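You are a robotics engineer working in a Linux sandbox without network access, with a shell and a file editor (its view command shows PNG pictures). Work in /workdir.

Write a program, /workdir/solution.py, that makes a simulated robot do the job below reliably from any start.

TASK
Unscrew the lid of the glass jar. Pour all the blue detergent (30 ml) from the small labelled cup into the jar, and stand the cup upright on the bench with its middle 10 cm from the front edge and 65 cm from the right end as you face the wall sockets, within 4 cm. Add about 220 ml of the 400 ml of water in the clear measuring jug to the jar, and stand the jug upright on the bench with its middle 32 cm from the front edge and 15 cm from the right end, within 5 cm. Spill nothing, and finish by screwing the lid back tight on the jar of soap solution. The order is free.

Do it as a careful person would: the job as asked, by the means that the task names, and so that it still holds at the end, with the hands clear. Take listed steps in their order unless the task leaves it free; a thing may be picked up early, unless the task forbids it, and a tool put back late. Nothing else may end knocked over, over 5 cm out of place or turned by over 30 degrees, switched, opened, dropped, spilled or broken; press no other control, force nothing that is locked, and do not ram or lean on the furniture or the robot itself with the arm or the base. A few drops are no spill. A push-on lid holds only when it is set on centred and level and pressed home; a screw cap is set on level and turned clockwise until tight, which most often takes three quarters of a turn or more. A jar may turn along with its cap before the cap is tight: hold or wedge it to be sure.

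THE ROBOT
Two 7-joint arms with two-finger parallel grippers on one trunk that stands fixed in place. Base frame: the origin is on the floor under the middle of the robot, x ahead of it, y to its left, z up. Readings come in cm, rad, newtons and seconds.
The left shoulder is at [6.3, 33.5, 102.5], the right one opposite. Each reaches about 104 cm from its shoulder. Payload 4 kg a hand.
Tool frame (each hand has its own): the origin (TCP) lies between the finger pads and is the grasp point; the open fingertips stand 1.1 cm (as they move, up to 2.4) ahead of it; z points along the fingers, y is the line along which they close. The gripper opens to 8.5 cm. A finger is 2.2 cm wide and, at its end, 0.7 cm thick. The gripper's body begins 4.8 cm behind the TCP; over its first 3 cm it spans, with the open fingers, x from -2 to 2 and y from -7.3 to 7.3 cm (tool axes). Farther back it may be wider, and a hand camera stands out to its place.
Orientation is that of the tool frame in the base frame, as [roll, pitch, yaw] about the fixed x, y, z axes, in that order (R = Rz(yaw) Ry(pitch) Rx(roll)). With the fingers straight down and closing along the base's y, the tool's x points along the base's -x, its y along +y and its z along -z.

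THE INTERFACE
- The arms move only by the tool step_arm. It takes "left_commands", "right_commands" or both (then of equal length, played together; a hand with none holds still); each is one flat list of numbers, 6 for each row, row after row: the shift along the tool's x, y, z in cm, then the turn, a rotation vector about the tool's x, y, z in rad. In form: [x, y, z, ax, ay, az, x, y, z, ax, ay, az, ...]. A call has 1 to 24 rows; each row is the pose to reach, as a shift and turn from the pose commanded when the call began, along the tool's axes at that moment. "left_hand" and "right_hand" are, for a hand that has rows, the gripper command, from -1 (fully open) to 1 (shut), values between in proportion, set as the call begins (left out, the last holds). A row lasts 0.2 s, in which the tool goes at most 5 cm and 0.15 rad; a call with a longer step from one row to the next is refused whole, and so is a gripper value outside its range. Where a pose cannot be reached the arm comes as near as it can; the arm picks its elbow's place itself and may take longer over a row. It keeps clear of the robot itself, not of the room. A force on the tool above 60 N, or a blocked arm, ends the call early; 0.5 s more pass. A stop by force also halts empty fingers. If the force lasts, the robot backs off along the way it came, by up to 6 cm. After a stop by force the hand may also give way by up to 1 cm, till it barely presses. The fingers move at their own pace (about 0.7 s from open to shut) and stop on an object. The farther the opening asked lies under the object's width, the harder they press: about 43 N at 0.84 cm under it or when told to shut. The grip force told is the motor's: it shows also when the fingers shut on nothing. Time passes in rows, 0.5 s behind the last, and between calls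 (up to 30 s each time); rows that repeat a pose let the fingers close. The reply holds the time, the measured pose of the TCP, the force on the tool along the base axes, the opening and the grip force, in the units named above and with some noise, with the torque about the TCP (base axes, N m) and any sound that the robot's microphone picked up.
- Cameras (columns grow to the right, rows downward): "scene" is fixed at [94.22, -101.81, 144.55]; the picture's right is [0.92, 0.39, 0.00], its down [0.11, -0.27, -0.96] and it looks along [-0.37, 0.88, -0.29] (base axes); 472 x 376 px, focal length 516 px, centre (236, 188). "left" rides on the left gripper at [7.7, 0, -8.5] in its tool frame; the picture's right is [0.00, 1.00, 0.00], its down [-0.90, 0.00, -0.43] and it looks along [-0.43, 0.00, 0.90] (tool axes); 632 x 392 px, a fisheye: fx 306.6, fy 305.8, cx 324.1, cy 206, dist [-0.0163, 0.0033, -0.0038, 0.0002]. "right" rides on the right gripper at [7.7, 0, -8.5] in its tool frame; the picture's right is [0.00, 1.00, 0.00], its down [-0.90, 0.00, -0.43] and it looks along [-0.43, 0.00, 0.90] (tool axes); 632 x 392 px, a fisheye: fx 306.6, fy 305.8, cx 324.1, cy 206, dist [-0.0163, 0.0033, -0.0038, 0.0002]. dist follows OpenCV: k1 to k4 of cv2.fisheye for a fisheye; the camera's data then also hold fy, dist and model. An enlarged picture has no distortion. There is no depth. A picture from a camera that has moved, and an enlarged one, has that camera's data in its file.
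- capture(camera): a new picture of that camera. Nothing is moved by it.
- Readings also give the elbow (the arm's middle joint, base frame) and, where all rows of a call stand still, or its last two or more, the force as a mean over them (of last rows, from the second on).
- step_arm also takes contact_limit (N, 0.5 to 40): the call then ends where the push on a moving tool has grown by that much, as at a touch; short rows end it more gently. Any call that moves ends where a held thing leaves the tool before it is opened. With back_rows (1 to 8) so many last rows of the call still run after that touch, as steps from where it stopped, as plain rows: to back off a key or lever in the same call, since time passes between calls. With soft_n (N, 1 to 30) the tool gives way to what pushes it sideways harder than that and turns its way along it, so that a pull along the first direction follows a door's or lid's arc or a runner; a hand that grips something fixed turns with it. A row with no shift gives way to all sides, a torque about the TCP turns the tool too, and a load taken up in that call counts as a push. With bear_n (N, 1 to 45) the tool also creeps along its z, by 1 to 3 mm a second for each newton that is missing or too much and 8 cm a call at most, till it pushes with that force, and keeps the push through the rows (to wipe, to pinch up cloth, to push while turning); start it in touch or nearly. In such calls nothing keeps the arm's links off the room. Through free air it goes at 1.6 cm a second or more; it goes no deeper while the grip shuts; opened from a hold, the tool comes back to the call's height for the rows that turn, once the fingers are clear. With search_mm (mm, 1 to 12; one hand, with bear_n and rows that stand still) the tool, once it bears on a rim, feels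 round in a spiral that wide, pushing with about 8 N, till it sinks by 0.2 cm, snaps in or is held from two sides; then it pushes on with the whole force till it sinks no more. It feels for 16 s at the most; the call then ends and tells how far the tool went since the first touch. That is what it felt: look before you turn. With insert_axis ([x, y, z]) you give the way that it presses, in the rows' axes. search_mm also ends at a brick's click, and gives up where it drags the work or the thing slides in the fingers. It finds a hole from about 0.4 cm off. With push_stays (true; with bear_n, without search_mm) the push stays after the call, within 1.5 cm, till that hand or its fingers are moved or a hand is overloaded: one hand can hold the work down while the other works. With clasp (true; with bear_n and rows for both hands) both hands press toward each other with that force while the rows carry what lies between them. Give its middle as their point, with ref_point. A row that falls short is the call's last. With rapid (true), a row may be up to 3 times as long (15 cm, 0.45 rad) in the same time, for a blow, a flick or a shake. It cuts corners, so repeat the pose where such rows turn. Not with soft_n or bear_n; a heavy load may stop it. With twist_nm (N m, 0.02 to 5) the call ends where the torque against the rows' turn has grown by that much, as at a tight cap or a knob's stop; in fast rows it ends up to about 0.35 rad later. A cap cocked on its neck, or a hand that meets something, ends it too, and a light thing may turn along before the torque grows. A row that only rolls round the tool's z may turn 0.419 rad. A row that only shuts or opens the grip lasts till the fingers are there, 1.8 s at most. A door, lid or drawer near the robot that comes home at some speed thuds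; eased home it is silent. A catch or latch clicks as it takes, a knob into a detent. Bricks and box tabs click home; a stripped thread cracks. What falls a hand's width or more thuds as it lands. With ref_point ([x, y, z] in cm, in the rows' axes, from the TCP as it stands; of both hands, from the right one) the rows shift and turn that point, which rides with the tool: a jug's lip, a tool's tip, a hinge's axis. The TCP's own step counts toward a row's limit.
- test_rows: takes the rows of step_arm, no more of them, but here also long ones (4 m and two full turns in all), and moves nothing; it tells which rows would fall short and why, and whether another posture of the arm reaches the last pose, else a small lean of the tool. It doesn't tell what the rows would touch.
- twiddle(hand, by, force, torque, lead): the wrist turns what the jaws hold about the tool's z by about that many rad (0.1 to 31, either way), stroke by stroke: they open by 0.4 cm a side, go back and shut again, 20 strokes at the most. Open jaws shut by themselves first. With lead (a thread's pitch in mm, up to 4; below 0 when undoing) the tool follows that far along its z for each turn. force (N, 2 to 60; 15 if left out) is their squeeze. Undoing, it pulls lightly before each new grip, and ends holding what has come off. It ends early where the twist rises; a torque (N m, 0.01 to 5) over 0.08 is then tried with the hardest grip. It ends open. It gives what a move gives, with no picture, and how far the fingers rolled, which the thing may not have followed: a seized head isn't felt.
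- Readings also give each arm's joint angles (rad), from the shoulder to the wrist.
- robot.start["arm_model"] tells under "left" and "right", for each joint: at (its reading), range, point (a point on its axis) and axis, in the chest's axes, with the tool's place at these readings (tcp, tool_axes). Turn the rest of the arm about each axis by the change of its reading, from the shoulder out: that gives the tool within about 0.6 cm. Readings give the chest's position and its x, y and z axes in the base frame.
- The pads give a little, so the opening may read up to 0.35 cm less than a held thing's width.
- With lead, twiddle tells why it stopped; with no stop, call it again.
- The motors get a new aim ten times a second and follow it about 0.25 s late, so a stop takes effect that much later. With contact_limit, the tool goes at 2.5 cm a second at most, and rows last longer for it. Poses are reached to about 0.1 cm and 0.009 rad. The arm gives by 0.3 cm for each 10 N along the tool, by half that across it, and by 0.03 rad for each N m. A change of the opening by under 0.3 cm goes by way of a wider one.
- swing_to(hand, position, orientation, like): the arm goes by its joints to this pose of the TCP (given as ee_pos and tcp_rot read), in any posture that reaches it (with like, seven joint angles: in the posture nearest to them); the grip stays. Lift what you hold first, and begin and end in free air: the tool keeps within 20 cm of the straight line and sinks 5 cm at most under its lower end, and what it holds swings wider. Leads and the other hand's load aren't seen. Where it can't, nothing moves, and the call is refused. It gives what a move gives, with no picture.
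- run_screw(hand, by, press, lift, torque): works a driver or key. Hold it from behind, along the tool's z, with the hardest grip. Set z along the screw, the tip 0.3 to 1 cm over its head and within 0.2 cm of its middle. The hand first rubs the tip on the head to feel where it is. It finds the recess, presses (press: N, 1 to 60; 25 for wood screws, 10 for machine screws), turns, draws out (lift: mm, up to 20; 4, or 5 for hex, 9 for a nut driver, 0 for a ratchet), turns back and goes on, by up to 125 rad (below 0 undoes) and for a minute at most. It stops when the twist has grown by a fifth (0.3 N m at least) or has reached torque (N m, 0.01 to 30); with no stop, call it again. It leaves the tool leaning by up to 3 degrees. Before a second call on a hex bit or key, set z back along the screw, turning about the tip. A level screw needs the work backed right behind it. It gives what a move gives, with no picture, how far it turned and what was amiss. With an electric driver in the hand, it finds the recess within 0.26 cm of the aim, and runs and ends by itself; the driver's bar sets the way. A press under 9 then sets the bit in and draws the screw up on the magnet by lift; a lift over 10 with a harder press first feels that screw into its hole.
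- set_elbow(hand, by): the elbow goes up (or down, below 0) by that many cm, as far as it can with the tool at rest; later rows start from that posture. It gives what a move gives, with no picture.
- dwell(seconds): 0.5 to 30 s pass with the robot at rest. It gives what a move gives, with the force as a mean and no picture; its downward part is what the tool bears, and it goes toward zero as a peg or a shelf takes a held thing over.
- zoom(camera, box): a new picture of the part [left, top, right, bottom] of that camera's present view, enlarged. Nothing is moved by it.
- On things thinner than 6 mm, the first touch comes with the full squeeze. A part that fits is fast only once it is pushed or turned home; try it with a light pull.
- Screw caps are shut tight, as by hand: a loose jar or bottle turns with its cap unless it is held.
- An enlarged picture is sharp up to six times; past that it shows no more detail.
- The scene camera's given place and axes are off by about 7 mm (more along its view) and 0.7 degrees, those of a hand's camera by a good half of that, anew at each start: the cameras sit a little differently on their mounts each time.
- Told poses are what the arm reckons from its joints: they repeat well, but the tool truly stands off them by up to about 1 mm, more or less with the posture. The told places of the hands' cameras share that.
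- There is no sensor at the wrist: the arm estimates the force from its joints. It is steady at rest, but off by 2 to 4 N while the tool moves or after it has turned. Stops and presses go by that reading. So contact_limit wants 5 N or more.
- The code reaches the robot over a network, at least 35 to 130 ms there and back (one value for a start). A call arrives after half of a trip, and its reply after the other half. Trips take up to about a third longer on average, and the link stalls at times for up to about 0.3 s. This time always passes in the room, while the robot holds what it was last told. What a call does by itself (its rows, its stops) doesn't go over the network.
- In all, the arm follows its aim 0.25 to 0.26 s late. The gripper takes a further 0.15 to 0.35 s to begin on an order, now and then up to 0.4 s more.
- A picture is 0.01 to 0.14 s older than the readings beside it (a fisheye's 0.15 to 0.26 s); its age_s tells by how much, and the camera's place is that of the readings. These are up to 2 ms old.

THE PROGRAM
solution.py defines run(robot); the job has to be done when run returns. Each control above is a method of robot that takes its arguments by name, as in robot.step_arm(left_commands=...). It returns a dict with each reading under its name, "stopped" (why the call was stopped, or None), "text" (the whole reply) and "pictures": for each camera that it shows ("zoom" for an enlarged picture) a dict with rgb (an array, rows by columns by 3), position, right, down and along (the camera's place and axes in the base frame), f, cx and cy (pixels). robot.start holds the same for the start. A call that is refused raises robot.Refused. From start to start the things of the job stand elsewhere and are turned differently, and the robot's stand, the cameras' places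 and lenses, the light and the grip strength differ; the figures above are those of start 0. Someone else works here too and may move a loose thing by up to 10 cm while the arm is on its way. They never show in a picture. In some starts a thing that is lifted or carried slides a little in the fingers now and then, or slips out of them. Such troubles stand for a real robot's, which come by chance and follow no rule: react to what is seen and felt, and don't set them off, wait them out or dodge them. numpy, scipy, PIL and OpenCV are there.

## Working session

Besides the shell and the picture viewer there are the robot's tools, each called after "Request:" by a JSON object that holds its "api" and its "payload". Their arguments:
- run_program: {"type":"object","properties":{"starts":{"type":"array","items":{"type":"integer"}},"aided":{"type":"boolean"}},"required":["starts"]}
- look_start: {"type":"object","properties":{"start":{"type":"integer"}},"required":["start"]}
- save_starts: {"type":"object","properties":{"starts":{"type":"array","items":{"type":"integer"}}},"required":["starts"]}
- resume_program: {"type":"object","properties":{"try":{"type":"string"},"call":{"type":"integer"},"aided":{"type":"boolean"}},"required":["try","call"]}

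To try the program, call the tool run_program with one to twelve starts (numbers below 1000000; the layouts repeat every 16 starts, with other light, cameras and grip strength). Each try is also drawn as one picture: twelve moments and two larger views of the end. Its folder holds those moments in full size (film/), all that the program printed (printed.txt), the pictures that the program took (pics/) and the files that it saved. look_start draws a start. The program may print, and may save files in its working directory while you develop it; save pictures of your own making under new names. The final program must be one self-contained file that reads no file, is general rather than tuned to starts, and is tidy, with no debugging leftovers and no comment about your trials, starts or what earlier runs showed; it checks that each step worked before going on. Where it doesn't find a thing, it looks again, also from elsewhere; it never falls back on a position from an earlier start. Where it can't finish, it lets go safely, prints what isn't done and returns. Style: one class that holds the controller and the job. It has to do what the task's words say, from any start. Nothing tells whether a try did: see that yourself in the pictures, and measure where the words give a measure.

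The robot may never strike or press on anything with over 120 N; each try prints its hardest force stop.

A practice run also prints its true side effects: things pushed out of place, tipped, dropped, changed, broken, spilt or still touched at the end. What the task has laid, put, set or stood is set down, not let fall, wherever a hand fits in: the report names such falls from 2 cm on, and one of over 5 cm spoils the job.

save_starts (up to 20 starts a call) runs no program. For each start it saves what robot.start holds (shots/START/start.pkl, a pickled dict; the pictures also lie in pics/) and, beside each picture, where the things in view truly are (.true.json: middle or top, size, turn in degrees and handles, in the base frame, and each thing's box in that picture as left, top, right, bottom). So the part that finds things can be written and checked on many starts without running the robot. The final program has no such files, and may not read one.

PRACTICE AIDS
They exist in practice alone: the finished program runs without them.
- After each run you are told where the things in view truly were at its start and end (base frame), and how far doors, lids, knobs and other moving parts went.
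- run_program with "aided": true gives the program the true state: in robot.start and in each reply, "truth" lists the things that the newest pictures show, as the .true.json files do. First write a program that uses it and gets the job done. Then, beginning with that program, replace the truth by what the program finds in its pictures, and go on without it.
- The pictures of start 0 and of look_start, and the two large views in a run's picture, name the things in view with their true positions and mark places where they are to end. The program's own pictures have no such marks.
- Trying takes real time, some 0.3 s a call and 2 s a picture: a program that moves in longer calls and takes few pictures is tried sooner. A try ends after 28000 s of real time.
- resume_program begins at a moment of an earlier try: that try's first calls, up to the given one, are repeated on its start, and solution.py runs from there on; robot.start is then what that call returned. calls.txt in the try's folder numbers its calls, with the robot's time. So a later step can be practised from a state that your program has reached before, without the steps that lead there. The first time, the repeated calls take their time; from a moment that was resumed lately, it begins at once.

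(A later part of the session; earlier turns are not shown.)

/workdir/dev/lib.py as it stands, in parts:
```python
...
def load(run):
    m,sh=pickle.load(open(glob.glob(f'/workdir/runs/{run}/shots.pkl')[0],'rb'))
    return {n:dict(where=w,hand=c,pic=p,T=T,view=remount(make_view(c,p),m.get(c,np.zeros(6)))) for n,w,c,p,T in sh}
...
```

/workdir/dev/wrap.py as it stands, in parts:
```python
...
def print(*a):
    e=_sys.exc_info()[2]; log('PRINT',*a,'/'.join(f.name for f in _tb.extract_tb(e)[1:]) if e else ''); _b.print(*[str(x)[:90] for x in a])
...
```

```bash
cd /workdir; cat dev/core.py
```

```text
"""Make a soap solution in a jar: open it, pour in the detergent and the water, and shut it again.

Lengths are in cm and angles in degrees. Poses are 4 x 4 matrices in the robot's base frame; the
pose of a thing has its origin in the middle of its foot. The jug's x axis points to its handle;
that of a round thing is the heading of the hand that took it.
"""
import itertools
from collections import namedtuple
from contextlib import contextmanager, suppress

import cv2
import numpy as np
from scipy.optimize import least_squares
from scipy.spatial.transform import Rotation

UP = np.array([0.0, 0.0, 1.0])
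inverse = np.linalg.inv


# ---------------------------------------------------------------------------------------- geometry

def toward(heading):
    """The level unit vector(s) of a heading."""
    angle = np.radians(heading)
    return np.stack([np.cos(angle), np.sin(angle), 0 * angle], -1)


def bearing(vector):
    return np.degrees(np.arctan2(vector[..., 1], vector[..., 0]))


def foot(pose):
    return pose[:3, 3]


def apart(one, other):
    """The level distance between two poses."""
    return np.linalg.norm(one[:2, 3] - other[:2, 3])


def frame(position=(0, 0, 0), heading=0, tip=0, roll=0):
    pose = np.eye(4)
    pose[:3, :3] = Rotation.from_euler("ZYZ", [heading, tip, roll], degrees=True).as_matrix()
    pose[:3, 3] = position
    return pose


def tool(position, heading, pitch, roll=0):
    """A tool pose with the fingers along `heading`, `pitch` below level, and the camera on top."""
    return frame(position, heading, 90 + pitch, 180 + roll)


def raised(pose, height):
    return frame(height * UP) @ pose


def backed(pose, distance):
    """A level tool pose drawn back along its heading."""
    return frame(-distance * toward(bearing(pose[:3, 2]))) @ pose


def offset(start, end):
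    """The shift and rotation vector from one pose to another, in the axes of the first."""
    change = inverse(start) @ end
    return np.r_[foot(change), Rotation.from_matrix(change[:3, :3]).as_rotvec()]


def between(start, end, count):
    change, poses = offset(start, end), np.tile(np.eye(4), (count, 1, 1))
    shares = np.arange(1, count + 1)[:, None] / count
    poses[:, :3, 3] = shares * change[:3]
    poses[:, :3, :3] = Rotation.from_rotvec(shares * change[3:]).as_matrix()
    return list(start @ poses)


def strides(start, end, stride, turn):
    change = offset(start, end)
    return int(max(np.linalg.norm(change[:3]) / stride, np.degrees(np.linalg.norm(change[3:])) / turn)) + 1


def path(waypoints, stride=3.0, turn=12.0):
    """The poses from the first waypoint on through the others, in steps of limited size."""
    return [waypoints[0]] + [pose for start, end in zip(waypoints, waypoints[1:])
                             for pose in between(start, end, strides(start, end, stride, turn))]


def nearest_first(low, high, step, liked):
    return sorted(range(low, high + 1, step), key=lambda value: abs(value - liked))


# ------------------------------------------------------------------------------ the robot's build

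SIDE = {"left": 1, "right": -1}
OTHER = {"left": "right", "right": "left"}
SHOULDER = {hand: np.array([6.2, 33.3 * side, 102.5]) for hand, side in SIDE.items()}
UPPER_ARM, FOREARM, HAND_LENGTH = 42.1, 31.4, 31.0
WRIST_RANGE = (25.5, 73.0)          # usable distance from shoulder to wrist
WRIST_LIMITS = (2.3, 2.0, 2.5)      # usable range of the three wrist joints, rad
CAMERA, CAMERA_DIP = np.array([7.7, 0, -8.5]), 25.5
OPEN = 8.5
STEEP, LEVEL = 70, 5                # pitch of the two resting poses
REST_JOINTS = {STEEP: (0, 0.13, 0, 1.25, 0, 1.41, 0), LEVEL: (0, -0.2, 0, 2.46, 0, -0.6, 0)}


def resting(hand, pitch):
    return tool((53, 36 * SIDE[hand], 121), 0, pitch)


def viewpoint(target, heading, dip, distance):
    """The tool pose at which the hand's camera looks at `target`, `dip` below level."""
    axes = tool((0, 0, 0), heading, dip - CAMERA_DIP)
    return frame(target - distance * tool((0, 0, 0), heading, dip)[:3, 2] - axes[:3, :3] @ CAMERA) @ axes


def hand_balls(opening):
    """Balls (x, y, z, radius) in the tool frame that cover the hand and its camera."""
    half, tip = opening / 2, np.interp(opening, (0, 4.7, OPEN), (2.4, 2.2, 1.1))
    balls = [(0, 0, -8, 3.8), (*CAMERA, 3), (5, 0, -13, 3), (-4, 0, -12.5, 2.8)]
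    balls += [(0, 0, -back, 4.6) for back in (12, 17, 22, 27, 31)]
    for side in (1, -1):
        balls += [(x, side * (half + 0.4), tip - back, 0.6) for x in (-0.6, 0.6) for back in (0.5, 2.5)]
        balls += [(0, side * (half + 1.5), tip - 5.1, 1.8), (0, side * (4.8 + half / 4), -7.5, 1.8)]
    return np.array(balls)


def reach_margin(hand, poses):
    """How far inside its reach the arm stays at each pose; 0.1 rad of a joint counts as 1.5 cm."""
    fingers = poses[:, None, :3, 2]
    line = poses[:, None, :3, 3] - HAND_LENGTH * fingers - SHOULDER[hand]
    length = np.linalg.norm(line, axis=-1, keepdims=True)
    margin = np.minimum(length - WRIST_RANGE[0], WRIST_RANGE[1] - length).ravel()
    line, length = line / length, length.clip(*WRIST_RANGE)
    above = UP - line[..., 2:] * line
    above /= np.linalg.norm(above, axis=-1, keepdims=True)
    swivel = np.radians(np.arange(0, 71, 10))[:, None]
    elbow_side = np.cos(swivel) * above + np.sin(swivel) * SIDE[hand] * np.cross(above, line)
    cosine = (FOREARM ** 2 + length ** 2 - UPPER_ARM ** 2) / (2 * FOREARM * length)
    forearm = cosine * line - np.sqrt(1 - cosine ** 2) * elbow_side
    elbow_axis, wrist_axis = np.cross(elbow_side, line), np.cross(forearm, fingers)
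    wrist_axis /= np.linalg.norm(wrist_axis, axis=-1, keepdims=True) + 1e-9
    cosines = np.stack([(elbow_axis * wrist_axis).sum(-1), (forearm * fingers).sum(-1),
                        -(wrist_axis * poses[:, None, :3, 1]).sum(-1)], -1)
    joints = np.arccos(np.clip([cosines, cosines * (-1, 1, -1)], -1, 1))
    return np.minimum(margin, 15 * (WRIST_LIMITS - joints).min(-1).max((0, 2)))


# ----------------------------------------------------------------------- the bench and its things

BENCH = 90.0
CUP_GOAL, JUG_GOAL = (10, 65, 0), (32, 15, 0)       # from the bench's front right corner
DETERGENT_ML, WATER_ML, JUG_ML = 30, 220, 400

# Boxes, from the same corner, that hold the apparatus along the back of the bench.
APPARATUS = np.array([[(27.5, 31.5, 0), (43, 50.5, 16)], [(33, 39, 0), (37, 43, 18)],
                      [(21, 54, 0), (33, 61, 27.5)], [(25, 65, 0), (48, 84, 15)]])

# A drum is an upright, round part of a thing. `sign` tells whether it looks bluer (1) or yellower
# (-1) than what is behind it; clear glass shows only where it is seen more edge-on than `sheen`.
Drum = namedtuple("Drum", "low high low_radius high_radius sign sheen", defaults=(1, 1))
JAR_FLOOR, JAR_BORE, JAR_HEIGHT, LID_SEAT = 0.52, 3.68, 8.4, 7.4
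ML_PER_CM = np.pi * JAR_BORE ** 2
LOOKS = {
    "lid": [Drum(1.2, 2.4, 3.97, 3.92, -1)],
    "shut jar": [Drum(LID_SEAT + 1.2, LID_SEAT + 2.4, 3.97, 3.92, -1)],
    "open jar": [Drum(0.3, JAR_HEIGHT, 4.0, 4.0, 1, 0.3)],
    "full cup": [Drum(0.15, 7.0, 2.28, 2.39), Drum(0.8, 3.1, 2.0, 2.17)],
    "empty cup": [Drum(0.15, 7.0, 2.28, 2.39)],
}
# The edges on one side of the jug's handle and spout, each as its ends and its yellower side.
JUG_EDGES = np.array([((5.6, 1.1, 13.8), (8.8, 1.1, 13.7), (0, 1, 0)),
                      ((5.42, 0, 13.8), (5.47, 0.9, 13.8), (-1, 0, 0)),
                      ((-5.45, 0, 12.5), (-5.55, 1.6, 12.5), (-1, 0, 0)),
                      ((-7.0, 0.85, 14.45), (-5.6, 2.55, 14.45), (0, 1, 0)),
                      ((-7.2, 0, 14.45), (-7.05, 0.75, 14.45), (-1, 0, 0))])

# The room that each thing takes up: cylinders as (shift along its x, radius, height).
BULK = {"jar": [(0, 4, 10)], "lid": [(0, 4, 2.6)], "cup": [(0, 2.4, 7)],
        "jug": [(0, 6, 14.5), (-5, 2.2, 14.5), (8.4, 1.7, 14)]}
HANDLE_HEIGHT = 13.2
HOOK = tool((7.0, -0.3, HANDLE_HEIGHT), 90, 0, 90)      # fingers above and below the handle's top
HOOK_ENTRY = frame((0.35, 0, 0)) @ HOOK
PINCHES = [frame((8.8, 0, HANDLE_HEIGHT), tip=lean) @ tool((0, 0, 0), heading, 90)     # the handle from above
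           for lean in (0, -18, 18) for heading in (0, 180)]
LID_GRIP = tool((0, 0, 2.45), 0, 90)
CUP_LIP, JUG_LIP = np.array([-2.35, 0, 7.0]), np.array([-7.0, 0, 14.45])
JUG_ONSET, ML_PER_DEGREE = 55.7, 19.5                   # the tilt at which water runs, and how much


def jug_look(millilitres):
    level = np.interp(millilitres, (0, 269, 400), (0.3, 3.89, 5.53))
    return [Drum(0.3, level, 4.75, 4.75 + 0.07 * level)]


def jar_look(millilitres):
    return [Drum(JAR_FLOOR, JAR_FLOOR + millilitres / ML_PER_CM, JAR_BORE, JAR_BORE)]


def hull(name):
    """Points (x, y, z, 0) on the surface of a thing, in its own frame."""
    return np.array([(*((shift, 0, z) + radius * out), 0) for shift, radius, height in BULK[name]
                     for z in np.linspace(0, height, 4) for out in toward(np.arange(0, 360, 30))])


def tipped(jar, heading, lip, back, height, tilt):
    """A vessel tilted over the jar from the side `heading`, its lip `back` from the jar's axis."""
    return frame(foot(jar) + back * toward(heading) + height * UP, heading, -tilt) @ frame(-lip)


def cup_pouring(jar, heading, tilt):
    return tipped(jar, heading, CUP_LIP, 0.3, np.interp(tilt, (0, 60), (20, 13.2)), tilt) @ frame(heading=-90)


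def jug_pouring(jar, heading, tilt):
    height = np.interp(tilt, (0, 35, 46, 55, 60), (19, 14.3, 12.2, 10.8, 10.5))
    return tipped(jar, heading, JUG_LIP, np.interp(tilt, (0, 46), (4.3, 0.8)), height, tilt)


# ------------------------------------------------------------------------------------------ seeing

# `tint` is log(blue / red): it tells glass, liquid and the lid from the bench, in light and shade.
View = namedtuple("View", "hand origin axes focal centre grey tint")


def make_view(hand, picture):
    rgb = np.asarray(picture["rgb"], np.uint8)
    light = np.log(rgb.astype(np.float32) + 20)
    axes = np.column_stack([picture[key] for key in ("right", "down", "along")])
    return View(hand, np.array(picture["position"], float), axes, picture["f"],
                np.array([picture["cx"], picture["cy"]]) - 0.5,
                cv2.cvtColor(rgb, cv2.COLOR_RGB2GRAY), light[..., 2] - light[..., 0])


def remount(view, error):
    """Correct a view for how its camera really sits: a rotation vector and a shift."""
    return view._replace(origin=view.origin + view.axes @ error[3:],
                         axes=view.axes @ Rotation.from_rotvec(error[:3]).as_matrix())


def project(view, points):
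    local = (points - view.origin) @ view.axes
    return view.focal * local[..., :2] / np.maximum(local[..., 2:], 0.01) + view.centre


def on_bench(view, pixels):
    rays = np.c_[(pixels - view.centre) / view.focal, np.ones(len(pixels))] @ view.axes.T
    return view.origin + rays * (BENCH - view.origin[2]) / rays[:, 2:]


def sample(image, pixels):
    return cv2.remap(image, np.clip(pixels, -9, 9999).astype(np.float32), None, cv2.INTER_LINEAR)


def grid(xs, ys, z):
    return np.stack(np.broadcast_arrays(xs[:, None], ys[None], z), -1)


def mount_errors(views):
    """The errors of the cameras' mounts with which the bench's grain agrees between the views."""
    step = 0.07
    bench = grid(np.arange(40, 100, step), np.arange(-50, 50, step), BENCH)
    sift, marks, pairs = cv2.SIFT_create(2500, contrastThreshold=0.008), [], []
    for view in views:
        flat = sample(view.grey, project(view, bench))
        spots, looks = sift.detectAndCompute(flat, cv2.erode(np.uint8(flat > 0), np.ones((15, 15))))
        marks.append(([bench[0, 0] + step * np.array([*spot.pt[::-1], 0]) for spot in spots], looks))
    for i, j in itertools.combinations(range(len(views)), 2):
        (here, these), (there, those) = marks[i], marks[j]
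        matches = cv2.BFMatcher().knnMatch(these, those, k=2) if min(len(here), len(there)) > 8 else []
        same = [(here[best.queryIdx], there[best.trainIdx]) for best, second in matches
                if best.distance < 0.75 * second.distance]
        same = np.array([pair for pair in same if np.linalg.norm(pair[0] - pair[1]) < 3.5])
        if len(same) > 8:
            same = same[::len(same) // 150 + 1]
            pairs.append((i, j, project(views[i], same[:, 0]), project(views[j], same[:, 1])))

    # Beside the two mounts, each view has a small error of its own, from the arm's posture.
    usual = np.repeat([(0.005, 0.35)] * 2 + [(0.0007, 0.04)] * len(views), 3, axis=1)

    def gaps(scaled):
        errors = usual * scaled.reshape(usual.shape)
        mounts = dict(zip(SIDE, errors))
        seen = [remount(view, mounts[view.hand] + own) for view, own in zip(views, errors[2:])]
        return np.concatenate([0.5 * scaled] + [(project(seen[j], on_bench(seen[i], here)) - there).ravel()
                                                for i, j, here, there in pairs])

    rough = least_squares(gaps, np.zeros(usual.size), loss="soft_l1", f_scale=0.6)
    fine = least_squares(gaps, rough.x, loss="cauchy", f_scale=0.8)
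    return dict(zip(SIDE, usual * fine.x.reshape(usual.shape)))


def bench_corner(views):
    """The bench's front right corner, where its wood begins most sharply, and that sharpness."""
    xs, ys = np.arange(35, 75, 0.25), np.arange(-60, 10, 0.25)
    votes = np.zeros((len(xs), len(ys)))
    for view in views:
        pixels = project(view, grid(xs, ys, BENCH))
        grey, tint = sample(view.grey, pixels), sample(cv2.blur(view.tint, (3, 3)), pixels)
        wood = (grey > 0.6 * np.percentile(view.grey, 90)) & (tint < np.percentile(view.tint, 90) - 0.1)
        if wood.any():
            votes += (abs(tint - np.median(tint[wood])) < 0.15) & (grey > 0.55 * np.median(grey[wood]))
    ahead = (votes[4:] - votes[:-4]).mean(1)
    leftward = (votes[ahead.argmax():, 4:] - 2 * votes[ahead.argmax():, :-4]).mean(0)
    return np.array([xs[ahead.argmax() + 3], ys[leftward.argmax() + 2], BENCH]), min(ahead.max(), leftward.max())


def silhouette(drum, feet, eye):
    """For a drum on each of `feet`: points of its outline, their tangents and their yellower sides."""
    ring = toward(np.arange(0, 360, 7.5))
    height, to_eye = drum.high - drum.low, eye - feet
    flare = (drum.high_radius - drum.low_radius) / height
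    wall = drum.low_radius + flare * (to_eye[:, 2:] - drum.low)
    distance = np.linalg.norm(to_eye[:, :2], axis=1, keepdims=True) + 1e-6
    side_on = np.median(np.maximum(distance - wall, 0) / np.linalg.norm(to_eye, axis=1, keepdims=True))
    count = int(7 * side_on * height / drum.high_radius)
    spread = np.degrees(np.arccos(np.minimum(wall / distance, 1)))
    sides = toward(bearing(to_eye)[:, None] + spread * np.repeat([-1, 1], count))
    rings = np.broadcast_to(ring, (len(feet), *ring.shape))
    out = np.concatenate([rings, sides], 1)
    share = np.c_[to_eye @ ring.T <= wall, np.tile((np.arange(count) + 0.5) / max(count, 1), (len(feet), 2))]
    points = feet[:, None] + drum.low * UP + drum.low_radius * out + share[..., None] * height * (UP + flare * out)
    shows = abs(((eye - points) * out).sum(-1)) <= drum.sheen * np.linalg.norm(eye - points, axis=-1)
    return points, np.concatenate([np.cross(UP, rings), UP + flare * sides], 1), drum.sign * out * shows[..., None]


def contrast(view, points, tangents, yellower, blur):
    """How well (-1 to 1) each row of outline points lies on a step in tint."""
    pixels = project(view, points)
    across = (project(view, points + 0.01 * tangents) - pixels)[..., ::-1] * (1, -1)
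    across /= np.linalg.norm(across, axis=-1, keepdims=True) + 1e-9
    across *= np.sign(((project(view, points + 0.01 * yellower) - pixels) * across).sum(-1, keepdims=True))
    sigma = max(1.4, blur * view.focal / np.linalg.norm(points.mean((0, 1)) - view.origin))
    slope = np.dstack(np.gradient(cv2.GaussianBlur(view.tint, (0, 0), sigma))[::-1])
    step = -2.5 * np.hypot(sigma, 1.4) * (sample(slope, pixels) * across).sum(-1)
    return (step / (abs(step) + 0.05)).sum(-1) / yellower.any(-1).sum(-1).clip(1)


def best_place(rate, middle, span):
    """The best rated place within `span` of `middle` and level with it, and its rating."""
    for step in (0.3, 0.08, 0.02):
        xs, ys = (np.arange(-half, half + step / 2, step) for half in np.broadcast_to(span, 2))
        places = middle + grid(xs, ys, 0).reshape(-1, 3)
        score = rate(places, max(step / 2, 0.06))
        middle, span = places[score.argmax()], 1.5 * step
    return middle, score.max()


def fit_drums(views, drums, middle, span):
    """Where a thing made of these drums fits the views best, and how well."""
    def rate(feet, blur):
        return np.mean([contrast(view, *silhouette(drum, feet, view.origin), blur)
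                        for view in views for drum in drums], 0)

    return best_place(rate, middle, span)


def fit_handle(view, middle):
    """The heading of the jug's handle, seen from above, and how much better it fits than any other."""
    outline = np.array([np.array([start + share * (end - start), end - start, yellower]) * (1, side, 1)
                        for start, end, yellower in JUG_EDGES for side in (1, -1) for share in np.linspace(0, 1, 8)])
    headings = np.arange(-180, 180, 0.5)
    turns = Rotation.from_euler("z", -headings[:, None], degrees=True).as_matrix()
    points, tangents, yellower = (outline[:, part] @ turns for part in range(3))
    score = contrast(view, middle + points, tangents, yellower, 0.1)
    heading = headings[score.argmax()]
    return heading, score.max() - score[toward(headings) @ toward(heading) < 0.96].max()


def fit_level(view, middle):
    """The height of the blue liquid in the jar near `middle`, and how sharply it shows.

    The near edge of the liquid's bottom tells where the jar stands, the far edge of its top the level.
    """
    def rate(feet, blur):
        out = np.tile(-far_side, (len(feet), 1, 1))
        return contrast(view, feet[:, None] + JAR_BORE * out + JAR_FLOOR * UP, np.cross(UP, out), out, blur)

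    far_side = toward(bearing(middle - view.origin) + np.arange(-75, 76, 5))
    levels = np.arange(JAR_FLOOR, JAR_HEIGHT, 0.02)
    points = best_place(rate, middle, 0.9)[0] + JAR_BORE * far_side + levels[:, None, None] * UP
    inside, outside = (sample(view.tint, project(view, points + gap * (far_side + UP))) for gap in (-0.08, 0.08))
    step = np.tanh(inside - outside).mean(-1)
    return levels[step.argmax()], step.max()
```

```bash
cd /workdir; cat dev/wrap.py; cat dev/fake.py; cat dev/mc.py; for s in 170 204; do grep -E "SHORT|grip cup|Setback|inject|swing" runs/032_start$s/log.txt | cut -c1-420 | head -24; echo; done
```

```text
# ---------------- development wrapper
import pickle as _pickle, time as _time, builtins as _b, traceback as _tb, sys as _sys
_LOG=open("log.txt","w",buffering=1); _T0=_time.time()
np.set_printoptions(precision=2,suppress=True,linewidth=200)
def log(*a): _b.print(*a,file=_LOG)
def print(*a):
    e=_sys.exc_info()[2]; log('PRINT',*a,'/'.join(f.name for f in _tb.extract_tb(e)[1:]) if e else ''); _b.print(*[str(x)[:90] for x in a])
NAMES={'coin jar':'jar','lid':'lid','detergent cup':'cup','measuring jug':'jug'}
_fit=fit_drums; _last={}
def fit_drums(views,drums,middle,span):
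    r=_fit(views,drums,middle,span); _last['fit']=r; _last.setdefault('fits',[]).append(round(float(r[1]),2)); return r
_fh=fit_handle
def fit_handle(v,m):
    r=_fh(v,m); _last['handle']=np.array(r); return r
_fl=fit_level
def fit_level(v,m):
    r=_fl(v,m); log('   level',np.array(r)); return r
class Dev(SoapJob):
    def __init__(s,robot):
        s.n=0; s.T={}; s.rel={}; s.shots=[]; s.tag=''; s.readings=robot.start; s.held={}; s.truth(robot.start,'start'); super().__init__(robot)
    def true(s,n):
        t=s.T.get(n)
        return None if t is None else np.array(t['centre'])-(1.4*toward(t['yaw']) if n=='jug' else 0)
    def truth(s,rep,where):
        for t in rep.get('truth') or []:
            n=NAMES.get(t['name'],t['name']); o=s.T.get(n); s.T[n]=t
            if o is None or 'yaw' not in t or 'centre' not in t: continue
            h=[h for h,x in s.held.items() if x.name==n or (n=='lid' and x.name=='jar' and 'lid' not in s.things)]
            if h:
                h=h[0] if n=='jar' else h[-1]
                if s.readings[h+'_gripper_force']<8: s.rel.pop(n,None); continue
                r=np.r_[(inverse(s.pose(h))@[*t['centre'],1])[:3]]
                if n not in s.rel or abs(r-s.rel[n]).max()>0.2: log(s.n,'   inhand' if n not in s.rel or abs(r-s.rel[n]).max()>2.5 else '   SLID',n,r,'tilt',t['tilt'],'w',s.opening(h),where); s.rel[n]=r
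            else:
                s.rel.pop(n,None)
                if np.linalg.norm(np.subtract(t['centre'],o['centre']))>0.35: log(s.n,'   MOVED',n,o['centre'],o['yaw'],'->',t['centre'],t['yaw'],t['tilt'],where,'L',s.readings['left_ee_pos'],'R',s.readings['right_ee_pos'])
    def call(s,control,**a):
        r=super().call(control,**a); s.n+=1
        where='/'.join(dict.fromkeys(f.name for f in _tb.extract_stack()[-12:] if hasattr(SoapJob,f.name) and f.name not in('run','attempt','call','play','follow','move')))
        if r.get('stopped') and 'as much as was asked' not in r['stopped']: log(s.n,'   STOP',r['stopped'][:200],where)
        if r.get('heard'): log(s.n,'   heard',r['heard'],where)
        if control=='test_rows' and 'would fall short' in r['text']: log(s.n,'   SHORT',r['text'][:160],where)
        if control=='swing_to': log(s.n,'   SWING',where)
        if control=='zoom': s.shots.append((s.n,where,a['camera'],r['pictures']['zoom'],dict(s.T)))
        if VERBOSE and control=='step_arm' and set(a)&{'bear_n','twist_nm','search_mm'}: log(s.n,'   press',{k:v for k,v in a.items() if 'comm' not in k},r['right_ee_pos'],r['right_tcp_rot'],r['right_contact_force'],r['right_ft_torque'],(r['stopped'] or '')[:70],s.T.get('lid',{}).get('foot_top_z'))
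        s.truth(r,where); return r
    def err(s,n,p):
        t=s.true(n); return '' if t is None else (p-t)[:2]
    def find(s,name,hand,*a,**k):
        _last['fits']=[]
        try: return super().find(name,hand,*a,**k)
        finally: log(s.n,'  find',name,hand,foot(s.things[name])[:2],s.err(name,foot(s.things[name])),_last['fits'],(_last.get('handle'),s.T.get('jug',{}).get('yaw')) if name=='jug' else '')
    def sighting(s,name,hand,*a,**k):
        r=super().sighting(name,hand,*a,**k); log(s.n,'  there' if r is not None else '  NOT THERE',name,hand,s.err(name,_last['fit'][0]),round(_last['fit'][1],2)); return r
    def check_hold(s,hand):
        g=s.held[hand].grip; _last['fits']=[]; super().check_hold(hand); h=s.held[hand]; t=s.T.get(h.name)
        if not t: log(s.n,'  hold',h.name,foot(h.grip),s.opening(hand),max(_last['fits'],default=0))
        if t:
            L=s.pose(hand)@inverse(h.grip); p=s.true(h.name); p[2]-=BULK[h.name][0][2]/2
            log(s.n,'  hold',h.name,'seen',foot(L)-foot(s.pose(hand)@inverse(g)),'err',foot(L)-p,'tilt',t['tilt'],max(_last['fits'],default=0))
    def close_on(s,hand,part):
        try: super().close_on(hand,part)
        finally: log(s.n,'  grip',part.split()[-1],s.opening(hand),s.readings[hand+'_gripper_force'],np.array(s.readings[hand+'_joint angles']))
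    def attempt(s,step):
        log(s.n,'STEP',step.__name__,'t',s.readings['clock'],'real',int(_time.time()-_T0))
        st={k:v for k,v in s.__dict__.items() if k not in('robot','shots','readings')}
        st['held']={h:tuple(x) for h,x in s.held.items()}; st['step']=step.__name__
        _pickle.dump(st,open(f'state{s.n}.pkl','wb'))
        return super().attempt(step)
    def pour_stages(s,tilt_to):
        def t(tilt,*a,**k): tilt_to(tilt,*a,**k); log(s.n,'  tilt',round(tilt,1),'water',round(s.water),s.opening('right'),s.readings['right_contact_force'],s.T.get('jug',{}).get('tilt'))
        if not DRY: return super().pour_stages(t)
        t(30,10); s.water=220
def run(robot):
    j=Dev(robot)
    try: j.run()
    finally:
        log('END',j.readings['clock'],int(_time.time()-_T0),j.corner,j.lid_tight); _pickle.dump((j.mounts,j.shots),open('shots.pkl','wb'))
"""Kinematic stand-in for the robot, to exercise the planner offline."""
import sys,time
exec(open('core.py').read()+open('job.py').read())
np.set_printoptions(precision=1,suppress=True,linewidth=200)
L=[(45,-33,58.1,-1.2,58,19.7,51.7,-18.7,-166),(50,-43,61.2,-15.4,61.9,8.1,62.5,-35.5,170),(55,-43,66.8,-5.6,66.3,12.9,64.3,-24.6,-27),(50,-43,62.1,-7,61.8,13.1,58.4,-26.1,-75),(50,-43,64.1,-13.1,64.4,10.1,62.7,-36.2,-27),(55,-33,65.2,-2.1,66.4,23.7,67.1,-18.4,-98),(50,-33,62.1,3,59.1,19.5,65.7,-14,-113),(55,-38,69.4,-3.2,66.2,18.9,64.8,-18.1,-88),(50,-38,61.5,0,59.5,16.9,58.9,-20.1,31),(50,-43,61.7,-12.5,63.7,9,63.1,-36.2,-172),(50,-33,62.8,6,61,21.2,62.4,-27.4,177),(45,-43,58,-4.3,59.7,12.9,55.4,-31.2,127),(45,-38,58.8,-1.1,56,16.8,60.6,-22.9,-161),(45,-33,55.5,-4,58.3,23.2,60.3,-22.3,-67),(45,-43,57.1,-13.9,58.4,9,56.3,-35.1,-79),(55,-38,67,-5.5,67.8,18,63.9,-26.8,-173)]
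class R:
    class Refused(Exception): pass
    start={'pictures':None,'left_joint angles':[0]*7,'right_joint angles':[0]*7}
class Fake(SoapJob):
    def __init__(s,l):
        super().__init__(R); s.P={h:resting(h,STEEP) for h in SIDE}; s.W={h:OPEN for h in SIDE}; s.log=[]; s.rng=np.random.default_rng(int(abs(sum(l))*1000)); s.worst=(9,'')
        s.corner=np.array([l[0],l[1],90.]); s.things={'cup':frame((l[4],l[5],90)),'jug':frame((l[6],l[7],90)-1.4*toward(l[8]),l[8]),'jar':frame((l[2],l[3],90))}
    def pose(s,h): return s.P[h]
    def opening(s,h): return s.W[h]
    def set_opening(s,h,w): s.W[h]=w
    def close_on(s,h,part): s.W[h]=np.mean(GRIP_WIDTHS[part]); s.log.append(f'{part}@{bearing(s.P[h][:3,2]+s.P[h][:3,0]*("top" not in part)):.0f}/{-np.degrees(np.arcsin(s.P[h][2,2].clip(-1,1))):.0f}')
    def call(s,*a,**k): return {'stopped':None,'text':''}
    def follow(s,h,w,**k):
        s.P[h]=w[-1]
        if 'bear_n' in k: s.lid_tight=True; return 'x'
    def find(s,name,hand):
        g=foot(s.things[name]); s.aim_camera(hand,g+4*UP,int(bearing(g-SHOULDER[hand])),(88,78,68) if name=='jug' else (65,58),(32,38,44)); s.W[hand]=OPEN
        s.things[name]=frame(np.r_[s.rng.normal(0,.25,2),0])@s.things[name]@frame(heading=s.rng.normal(0,1.5))
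    def check_hold(s,h):
        x=s.held[h]; s.held[h]=x._replace(grip=frame(s.rng.normal(0,.1,3)+(0,0,.05))@x.grip)
    def sighting(s,*a): return np.r_[s.rng.normal(0,.2,2),0]
    def contents(s,h): return 250 if 'right' in s.held else 30
    def let_go(s,h):
        n=s.held[h].name; p=s.things.get(n,frame()); s.log.append(f'>{n}{(foot(p)-s.corner)[:2].round()}{bearing(p[:3,0]):.0f}'); super().let_go(h)
    def choose(s,purpose,options,rate):
        o,r=s.pick(options,rate)
        if r<1.5 or purpose=='pour': s.log.append(f'({purpose} {o if purpose=="pour" else ""} {r:.1f})')
        if r<TIGHT: raise RuntimeError('no room '+purpose)
        return o
    def pick(s,o,r):
        x=SoapJob.pick(o,r); fr=sys._getframe(1)
        if fr.f_code.co_name in('travel','choose') or fr.f_back.f_code.co_name in('unscrew','plan'):
            import traceback; s.worst=min(s.worst,(round(float(x[1]),2),'/'.join(f.name for f in traceback.extract_stack()[-7:-1])))
        return x
    def travel(s,h,g):
        s.trav=True; super().travel(h,g)
    def move(s,h,*w,**k):
        if getattr(s,'trav',0):
            s.trav=False; G=s.gaps(h,np.array(path([s.P[h],*w])))
            if G.min()<min(.5,G[0]-.3,G[-1]-.3) or G.min()<-.6:
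                import traceback; s.log.append(f'!{h[0]}{G[0]:.1f},{G.min():.1f},{G[-1]:.1f}:'+'/'.join(f.name for f in traceback.extract_stack()[-6:-3]))
        super().move(h,*w,**k)
    def attempt(s,step):
        try: step(); return True
        except RuntimeError as e:
            import traceback; s.fail=step.__name__+': '+str(e)+' '+'/'.join(f.name for f in traceback.extract_tb(e.__traceback__)[2:]); return False
def go(l):
    import io,contextlib
    f=Fake(l); f.fail=None
    with contextlib.redirect_stdout(io.StringIO()): f.run()
    return f
if __name__=='__main__':
    for i,l in enumerate(L):
        t=time.time(); f=go(l); print(i,f'{time.time()-t:.0f}s',' '.join(f.log),f.fail or '')
"""Monte Carlo of the planner: python3 mc.py N noise bigmove"""
import sys,os
os.environ['OMP_NUM_THREADS']=os.environ['OPENBLAS_NUM_THREADS']='1'
from fake import *
from multiprocessing import Pool
from collections import Counter
N,noise,big=int(sys.argv[1]),float(sys.argv[2]),float(sys.argv[3])
def layout(k):
    r=np.random.default_rng(k)
    while 1:
        l=np.array(L[k%16],float); l[:2]+=r.integers(-2,3,2)*.25; l[2:8]+=r.normal(0,noise,6); l[8]+=r.normal(0,2)
        if big:
            i=2*r.integers(1,4); l[i:i+2]+=r.uniform(3,big)*toward(r.uniform(0,360))[:2]
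            p=l[i:i+2]-l[:2]; jug=l[6:8]-1.4*toward(l[8])[:2]; h=jug+8.4*toward(l[8])[:2]; d=np.linalg.norm
            if p[0]<6 or p[1]<6 or (p[0]>20 and p[1]>24) or (p[0]>17 and p[1]>50) or d(l[2:4]-l[4:6])<9 or d(l[2:4]-jug)<13 or d(l[2:4]-h)<8: continue
        return l
def one(k):
    l=layout(k); t=time.time(); f=go(l); return k,f.fail,time.time()-t,' '.join(f.log[-4:]),l,f.worst
if __name__=='__main__':
    with Pool(os.cpu_count()) as p: R=p.map(one,range(N),1)
    F=[r for r in R if r[1]]; print(len(F),'of',N,'fail; slowest',max(r[2] for r in R))
    for why,n in Counter(r[1] for r in F).most_common():
        print(n,why)
        for r in [r for r in F if r[1]==why][:4]: l=r[4]; print('    ',r[0],r[0]%16,l[:2],(l[2:8].reshape(3,2)-l[:2]).round().ravel(),round(l[8]),r[3])
    W={}
    for r in R:
        if r[5][0]<1.2: W.setdefault((r[5][1],r[0]%16),[]).append(r[5][0])
    for k,v in sorted(W.items(),key=lambda kv:min(kv[1]))[:16]: print(k,len(v),min(v))
32 PRINT inject move jug [1.57 3.17 0.  ]
87 PRINT inject move jar [-3.68  0.5   0.  ]
134 PRINT inject drop lid
PRINT Setback: the lid has slipped out of the right hand open_jar/unscrew/lift/check_seat/check_hold/check_hold
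229 PRINT inject move cup [-4.74  3.78  0.  ]
262   grip cup 4.6 39.5 [ 2.21 -1.04  2.19  2.28  0.73 -0.65  0.53]
263 PRINT inject drop cup
PRINT Setback: the cup has slipped out of the left hand pour_detergent/take_cup/lift/check_seat/check_hold/check_hold
317   grip cup 4.6 39.4 [ 2.2  -1.06  2.16  2.26  0.72 -0.61  0.55]
327    SHORT left hand would fall short: row 4, 5, 6 (row 4: joint 1, 6 at its end (1 is at the shoulder); short by 0.3 cm and 0.14 rad; another posture of the arm reaches t pour_detergent/over_jar/arm_follows
PRINT Setback: the wrist cannot pour from this posture pour_detergent/__enter__/over_jar
383   grip cup 4.6 38.9 [ 2.12 -1.2   2.    2.27  0.48 -0.52  0.86]
393    SHORT left hand would fall short: row 4, 5, 6 (row 4: joint 1, 6 at its end (1 is at the shoulder); short by 0.3 cm and 0.14 rad; another posture of the arm reaches t pour_detergent/over_jar/arm_follows
PRINT Setback: the wrist cannot pour from this posture pour_detergent/__enter__/over_jar
449   grip cup 4.6 39.4 [ 2.12 -1.2   1.99  2.27  0.46 -0.52  0.89]
459    SHORT left hand would fall short: row 4, 5, 6 (row 4: joint 1, 6 at its end (1 is at the shoulder); short by 0.3 cm and 0.14 rad; another posture of the arm reaches t pour_detergent/over_jar/arm_follows
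PRINT Setback: the wrist cannot pour from this posture pour_detergent/__enter__/over_jar
516   grip cup 4.6 39.5 [ 2.11 -1.22  1.97  2.27  0.42 -0.51  0.95]
526    SHORT left hand would fall short: row 4, 5, 6 (row 4: joint 1, 6 at its end (1 is at the shoulder); short by 0.3 cm and 0.14 rad; another posture of the arm reaches t pour_detergent/over_jar/arm_follows
PRINT Setback: the wrist cannot pour from this posture pour_detergent/__enter__/over_jar
582   grip cup 4.6 39.2 [ 2.1  -1.22  1.97  2.27  0.44 -0.49  0.92]
592    SHORT left hand would fall short: row 4, 5, 6 (row 4: joint 1, 6 at its end (1 is at the shoulder); short by 0.3 cm and 0.14 rad; another posture of the arm reaches t pour_detergent/over_jar/arm_follows
PRINT Setback: the wrist cannot pour from this posture pour_detergent/__enter__/over_jar

32 PRINT inject move jug [-5.36  4.75  0.  ]
75    SHORT right hand would fall short: row 9 (row 9: joint 4, 6 at its end (1 is at the shoulder); short by 0.6 cm and 0.035 rad; another posture of the arm reaches the l reach_for/choose/pick/arm_follows
97 PRINT inject move jar [-4.04  2.29  0.  ]
143 PRINT inject drop lid
PRINT Setback: the lid has slipped out of the right hand open_jar/unscrew/lift/check_seat/check_hold/check_hold
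223 PRINT inject move cup [1.61 7.15 0.  ]
256   grip cup 4.68 31.4 [ 2.17 -1.12  2.09  2.33  0.8  -0.53  0.59]
257 PRINT inject drop cup
PRINT Setback: the cup has slipped out of the left hand pour_detergent/take_cup/lift/check_seat/check_hold/check_hold
312   grip cup 4.68 31.6 [ 2.17 -1.11  2.1   2.33  0.84 -0.52  0.55]
322    SHORT left hand would fall short: row 3, 4, 5, 6 (row 3: joint 1 at its end (1 is at the shoulder); short by 0.8 cm and 0.244 rad; another posture of the arm reaches  pour_detergent/over_jar/arm_follows
PRINT Setback: the wrist cannot pour from this posture pour_detergent/__enter__/over_jar
378   grip cup 4.68 32.0 [ 2.1  -1.28  1.9   2.33  0.39 -0.39  1.06]
388    SHORT left hand would fall short: row 3, 4, 5, 6 (row 3: joint 1 at its end (1 is at the shoulder); short by 0.8 cm and 0.262 rad; another posture of the arm reaches  pour_detergent/over_jar/arm_follows
PRINT Setback: the wrist cannot pour from this posture pour_detergent/__enter__/over_jar
444   grip cup 4.68 31.6 [ 2.1  -1.27  1.92  2.33  0.44 -0.4   1.  ]
454    SHORT left hand would fall short: row 3, 4, 5, 6 (row 3: joint 1 at its end (1 is at the shoulder); short by 1.0 cm and 0.279 rad; another posture of the arm reaches  pour_detergent/over_jar/arm_follows
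PRINT Setback: the wrist cannot pour from this posture pour_detergent/__enter__/over_jar
510   grip cup 4.68 31.9 [ 2.08 -1.34  1.85  2.32  0.25 -0.35  1.22]
520    SHORT left hand would fall short: row 3, 4, 5, 6 (row 3: joint 1 at its end (1 is at the shoulder); short by 0.8 cm and 0.244 rad; another posture of the arm reaches  pour_detergent/over_jar/arm_follows
PRINT Setback: the wrist cannot pour from this posture pour_detergent/__enter__/over_jar
576   grip cup 4.68 31.9 [ 2.17 -1.12  2.08  2.33  0.81 -0.51  0.58]
586    SHORT left hand would fall short: row 3, 4, 5, 6 (row 3: joint 1 at its end (1 is at the shoulder); short by 0.8 cm and 0.244 rad; another posture of the arm reaches  pour_detergent/over_jar/arm_follows
PRINT Setback: the wrist cannot pour from this posture pour_detergent/__enter__/over_jar
```

```bash
cd /workdir; for f in runs/03[012]_start*/log.txt; do echo $f; grep -E "grip (cup|jar|top)|SWING" $f | cut -c1-120 | head -8; done; python3 - <<'E'
import pickle,glob
s=pickle.load(open(sorted(glob.glob('shots/*/start.pkl'))[0],'rb'))
for h in ('left','right'):
    m=s['arm_model'][h]
    print(h, m if not isinstance(m,dict) else {k:(v if k!='joints' else [ (j['range']) for j in v]) for k,v in m.items()})
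E
```

```text
runs/030_start161/log.txt
161    SWING free_hands/rest
runs/031_start170/log.txt
73   grip jar 7.88 39.8 [ 0.39  0.94 -0.58  2.1  -0.75 -1.58  0.46]
runs/031_start176/log.txt
75   grip jar 7.96 19.6 [ 0.55  0.92 -0.52  2.13 -0.71 -1.55  0.41]
122   grip cup 4.68 19.3 [ 0.09  0.81  0.52  2.23  1.17 -1.58 -0.3 ]
160    SWING pour_water/watch_jar/rest
194   grip top 1.05 19.8 [-0.14  0.73  0.19  2.21  0.73 -1.5  -1.8 ]
253   grip jar 7.96 19.5 [ 0.55  0.92 -0.52  2.13 -0.72 -1.54  0.42]
runs/031_start178/log.txt
66   grip jar 7.84 37.4 [ 0.29  1.   -0.64  1.92 -0.38 -1.28  0.62]
113   grip cup 4.68 37.9 [-0.04  0.78 -0.07  2.1   0.75 -1.08 -0.15]
184   grip top 1.04 37.9 [ 1.78 -1.33  1.8   2.21  0.58 -0.51 -0.7 ]
225    SWING stand_jug/stand/find/view_from_above/aim_camera/rest
244   grip jar 7.84 37.6 [ 0.78  0.86 -0.03  1.97 -0.49 -1.13  0.17]
runs/031_start180/log.txt
68   grip jar 7.92 40.9 [ 0.42  1.08 -0.75  1.79 -0.5  -1.35  0.77]
115   grip cup 4.6 41.2 [-0.01  0.77 -0.16  2.16  0.62 -1.07 -0.04]
153    SWING pour_water/watch_jar/rest
187   grip top 1.04 42.0 [-0.49  0.73  0.28  2.23  1.09 -1.65 -1.83]
246   grip jar 7.92 41.7 [ 0.92  0.9   0.05  1.8  -0.63 -1.    0.22]
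runs/031_start182/log.txt
75   grip jar 7.85 43.6 [-1.84 -1.03 -2.25  2.14 -0.36 -0.89 -0.61]
122   grip cup 4.61 43.6 [-0.16  0.76  0.15  2.19  1.19 -1.33 -0.24]
193   grip top 1.03 43.6 [-0.21  0.77  0.26  2.06  1.22 -1.64 -1.94]
252   grip jar 7.87 43.5 [ 0.54  0.89 -0.45  2.13 -0.68 -1.48  0.38]
runs/031_start183/log.txt
67   grip jar 7.97 36.3 [ 0.27  0.97 -0.56  1.9  -0.33 -1.19  0.55]
114   grip cup 4.63 36.9 [-0.04  0.78  0.13  2.11  0.9  -1.21 -0.26]
152    SWING pour_water/watch_jar/rest
186   grip top 1.03 37.1 [-0.25  0.75  0.32  2.2   0.89 -1.61 -1.88]
245   grip jar 7.97 37.4 [ 0.87  0.85  0.11  2.01 -0.48 -1.1   0.06]
runs/031_start187/log.txt
66   grip jar 7.84 39.9 [-1.75 -1.01 -2.28  2.15 -0.3  -0.95 -0.62]
112   grip cup 4.65 40.2 [ 0.79  0.76 -0.02  2.19 -1.04 -1.22  0.19]
183   grip top 1.05 40.3 [-0.46  0.72  0.25  2.32  1.05 -1.66 -1.75]
242   grip jar 7.84 39.9 [ 0.69  0.84 -0.23  2.17 -0.53 -1.35  0.23]
runs/031_start191/log.txt
74   grip jar 7.92 31.6 [ 0.33  0.97 -0.57  1.93 -0.4  -1.25  0.57]
122   grip cup 4.68 32.0 [-0.04  0.78  0.12  2.06  0.9  -1.17 -0.3 ]
160    SWING pour_water/watch_jar/rest
194   grip top 1.03 31.6 [ 0.07  0.8  -0.37  2.04 -0.75 -1.51 -1.15]
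253   grip jar 7.85 32.0 [ 0.45  0.94 -0.5   1.98 -0.46 -1.31  0.48]
runs/032_start170/log.txt
118   grip jar 7.92 39.2 [ 0.77  0.82  0.13  2.21 -0.5  -1.25 -0.03]
194   grip jar 7.92 39.8 [ 1.06  0.82  0.29  2.25 -0.66 -1.19 -0.11]
262   grip cup 4.6 39.5 [ 2.21 -1.04  2.19  2.28  0.73 -0.65  0.53]
317   grip cup 4.6 39.4 [ 2.2  -1.06  2.16  2.26  0.72 -0.61  0.55]
383   grip cup 4.6 38.9 [ 2.12 -1.2   2.    2.27  0.48 -0.52  0.86]
449   grip cup 4.6 39.4 [ 2.12 -1.2   1.99  2.27  0.46 -0.52  0.89]
472    SWING look_round/view_from_above/aim_camera/rest
516   grip cup 4.6 39.5 [ 2.11 -1.22  1.97  2.27  0.42 -0.51  0.95]
runs/032_start194/log.txt
100    SWING open_jar/unscrew/hold_jar/reach_for/rest
110   grip jar 7.85 44.6 [ 0.45  0.92 -0.39  1.93 -0.42 -1.2   0.42]
171   grip jar 7.85 44.4 [ 0.42  0.96 -0.56  1.96 -0.47 -1.32  0.54]
239   grip cup 4.67 44.5 [-0.03  0.77 -0.07  2.11  0.74 -1.08 -0.15]
294   grip cup 4.67 44.4 [-0.06  0.78 -0.11  2.11  0.73 -1.07 -0.12]
374    SWING pour_water/take_jug/reach_for/rest
388   grip top 1.04 44.3 [-0.31  0.75  0.34  2.19  0.93 -1.63 -1.9 ]
467   grip jar 7.85 44.0 [ 0.34  1.01 -0.7   1.96 -0.44 -1.37  0.65]
runs/032_start201/log.txt
108   grip jar 7.97 35.3 [ 0.44  1.05 -0.74  1.86 -0.53 -1.4   0.72]
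183   grip jar 7.8 36.5 [ 0.45  1.05 -0.73  1.84 -0.53 -1.38  0.72]
251   grip cup 4.63 35.6 [ 0.02  0.76 -0.16  2.18  0.59 -1.08 -0.02]
306   grip cup 4.68 35.9 [-0.07  0.78 -0.27  2.19  0.58 -1.04  0.05]
399   grip top 1.04 36.0 [ 1.67 -1.58  1.58  2.2   0.01 -0.35 -0.  ]
478   grip jar 7.8 35.6 [ 0.54  1.   -0.59  1.84 -0.57 -1.32  0.62]
557   grip jar 7.8 35.6 [ 0.48  1.04 -0.69  1.84 -0.55 -1.37  0.7 ]
runs/032_start204/log.txt
128   grip jar 7.88 31.9 [ 0.69  0.85 -0.28  2.13 -0.73 -1.4   0.27]
188   grip jar 7.8 31.7 [ 0.73  0.85 -0.24  2.12 -0.75 -1.38  0.26]
256   grip cup 4.68 31.4 [ 2.17 -1.12  2.09  2.33  0.8  -0.53  0.59]
263    SWING free_hands/rest
312   grip cup 4.68 31.6 [ 2.17 -1.11  2.1   2.33  0.84 -0.52  0.55]
378   grip cup 4.68 32.0 [ 2.1  -1.28  1.9   2.33  0.39 -0.39  1.06]
444   grip cup 4.68 31.6 [ 2.1  -1.27  1.92  2.33  0.44 -0.4   1.  ]
510   grip cup 4.68 31.9 [ 2.08 -1.34  1.85  2.32  0.25 -0.35  1.22]
left {'at': [0.5702, -0.01833, 0.08168, 1.4008, 0.00175, 1.75859, 2.65273], 'range': [[-3.05433, 3.05433], [-2.19911, 2.19911], [-3.05433, 3.05433], [0.03491, 2.53073], [-3.05433, 3.05433], [-2.04204, 2.04204], [-3.05433, 3.05433]], 'point': [[6.0, 33.0, -12.84], [6.29, 33.45, 0.0], [6.31, 34.2, 21.03], [5.69, 33.84, 42.07], [23.47, 23.67, 45.97], [32.65, 18.78, 47.95], [32.65, 18.76, 31.21]], 'axis': [[0.0, 0.0, -1.0], [0.5399, 0.8418, 0.0], [-0.0154, 0.0099, 0.9998], [0.4693, 0.883, -0.0015], [0.8676, -0.4608, 0.1871], [0.4691, 0.8832, 0.0001], [0.0005, -0.0001, -1.0]], 'slides': [False, False, False, False, False, False, False], 'tcp': [32.66, 18.76, 17.0], 'tool_axes': [[-1.0, -0.0006, -0.0005], [-0.0006, 1.0, -0.0001], [0.0005, -0.0001, -1.0]]}
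right {'at': [0.55763, 0.07261, -0.00663, 1.30725, 0.00087, 1.764, 2.57872], 'range': [[-3.05433, 3.05433], [-2.19911, 2.19911], [-3.05433, 3.05433], [0.03491, 2.53073], [-3.05433, 3.05433], [-2.04204, 2.04204], [-3.05433, 3.05433]], 'point': [[6.0, -33.0, -12.84], [6.28, -33.46, 0.0], [7.92, -33.19, 20.98], [8.87, -31.85, 41.97], [25.82, -20.36, 45.92], [34.6, -14.79, 47.93], [34.56, -14.8, 31.19]], 'axis': [[0.0, 0.0, 1.0], [-0.5291, 0.8485, 0.0], [-0.0615, -0.0383, -0.9974], [-0.5348, 0.845, 0.0005], [-0.8297, -0.525, -0.1899], [-0.5346, 0.8451, -0.0004], [0.0016, 0.0014, 1.0]], 'slides': [False, False, False, False, False, False, False], 'tcp': [34.54, -14.82, 16.98], 'tool_axes': [[-1.0, -0.0012, 0.0016], [-0.0012, 1.0, -0.0014], [-0.0016, -0.0014, -1.0]]}
```

```bash
cd /workdir; cat runs/*/log.txt | grep -c SWING; cat runs/0[12]*/log.txt runs/03*/log.txt | grep "Setback" | sed 's/^.*Setback: //' | cut -c1-70 | sort | uniq -c | sort -rn | head -30; grep -n -B1 -A1 swing runs/032_start194/calls.txt | cut -c1-260; cat dev/ed.py; cat dev/sum.py
```

```text
36
     14 the jug is not to be seen standing on the bench look_round/find/find
     10 the wrist cannot pour from this posture pour_detergent/__enter__/over_
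     10 the right hand finds no free way free_hands/put_down/lower/travel
      8 the right hand finds no free way look_round/find/find/aim_camera/trave
      6 the right hand finds no free way rest/travel
      6 the handle's top does not sit in the right hand as it should pour_wate
      4 the right hand did not arrive: out of reach open_jar/arrange_jug/move
      4 the right hand did not arrive: out of reach let_go/move
      4 the lid has slipped out of the right hand open_jar/unscrew/lift/check_
      4 the jug does not stay in its place pour_water/take_jug/reach_for
      4 the cup has slipped out of the left hand pour_detergent/take_cup/lift/
      3 the jug is not to be seen standing on the bench open_jar/arrange_jug/f
      3 the jug does not stay in its place open_jar/arrange_jug/reach_for
      2 too little detergent is in the jar pour_detergent
      2 the right hand finds no free way open_jar/unscrew/put_down/lower/trave
      2 the lid has slipped out of the right hand shut_jar/take_lid/lift/check
      2 the jug is not to be seen standing on the bench survey/look_round/find
      2 the jug does not sit in the right hand as it should pour_water/take_ju
      1 the right hand did not arrive: stopped in row 1 (right hand): the held
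      1 the right hand did not arrive: out of reach shut_jar/press_home/move
      1 the lid is not tight shut_jar
      1 the jug does not sit in the right hand as it should put_down/lower/che
      1 the handle does not sit in the right hand as it should open_jar/arrang
      1 the cup has slid so far that the fingers are at its lip pour_detergent
99-99 112.5 s step_arm
100:100 120.2 s swing_to
101-101 120.3 s test_rows
--
373-373 485.8 s step_arm
374:374 496.4 s swing_to
375-375 498.0 s step_arm
def rep(s,a,b):
    assert s.count(a)==1,(s.count(a),a); return s.replace(a,b)
def cut(s,a,b,new):
    i=s.index(a); j=s.index(b,i); return s[:i]+new+s[j:]
import sys,glob,re
for d in sorted(sum((glob.glob(f'/workdir/runs/{a}*') for a in sys.argv[1:]),[])):
    L=open(d+'/log.txt').read().splitlines(); worst={}; out=[]
    for l in L:
        m=re.match(r'\d+\s+(find|there) (\w+) (\w+) (?:\[[^]]*\] (?=\[[^]]*\] \[))?\[([^]]*)\] (\[[^]]*\]|[\d.]+)',l)
        if m:
            try: e=sum(float(x)**2 for x in m[4].split())**.5; sc=float(m[5].strip('[]').split(',')[-1])
            except ValueError: out.append(l); continue
            k=m[1][0]+m[2]; w=worst.get(k,(0,9)); worst[k]=(max(w[0],e),min(w[1],sc))
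            if ',' in m[5]: out.append(l)
        elif re.search('NOT THERE|MOVED|SLID|PRINT|END|STOP|search_mm',l) and 'torque grew' not in l: out.append(l)
    print('##',d.split('/')[-1],' '.join(f'{k}{e:.2f}/{s:.2f}'.replace('0.','.') for k,(e,s) in worst.items()),'short',sum('SHORT' in l for l in L),'swing',sum('SWING' in l for l in L),'grips',' '.join(l.split()[3] for l in L if ' grip ' in l and 'PRINT' not in l and 'STOP' not in l),'lev',' '.join(l.split('[')[1].split()[0] for l in L if ' level [' in l)[20:])
    for l in out[:int(__import__("os").environ.get("N",14))]: print('  ',re.sub(' +',' ',l)[:200])
```

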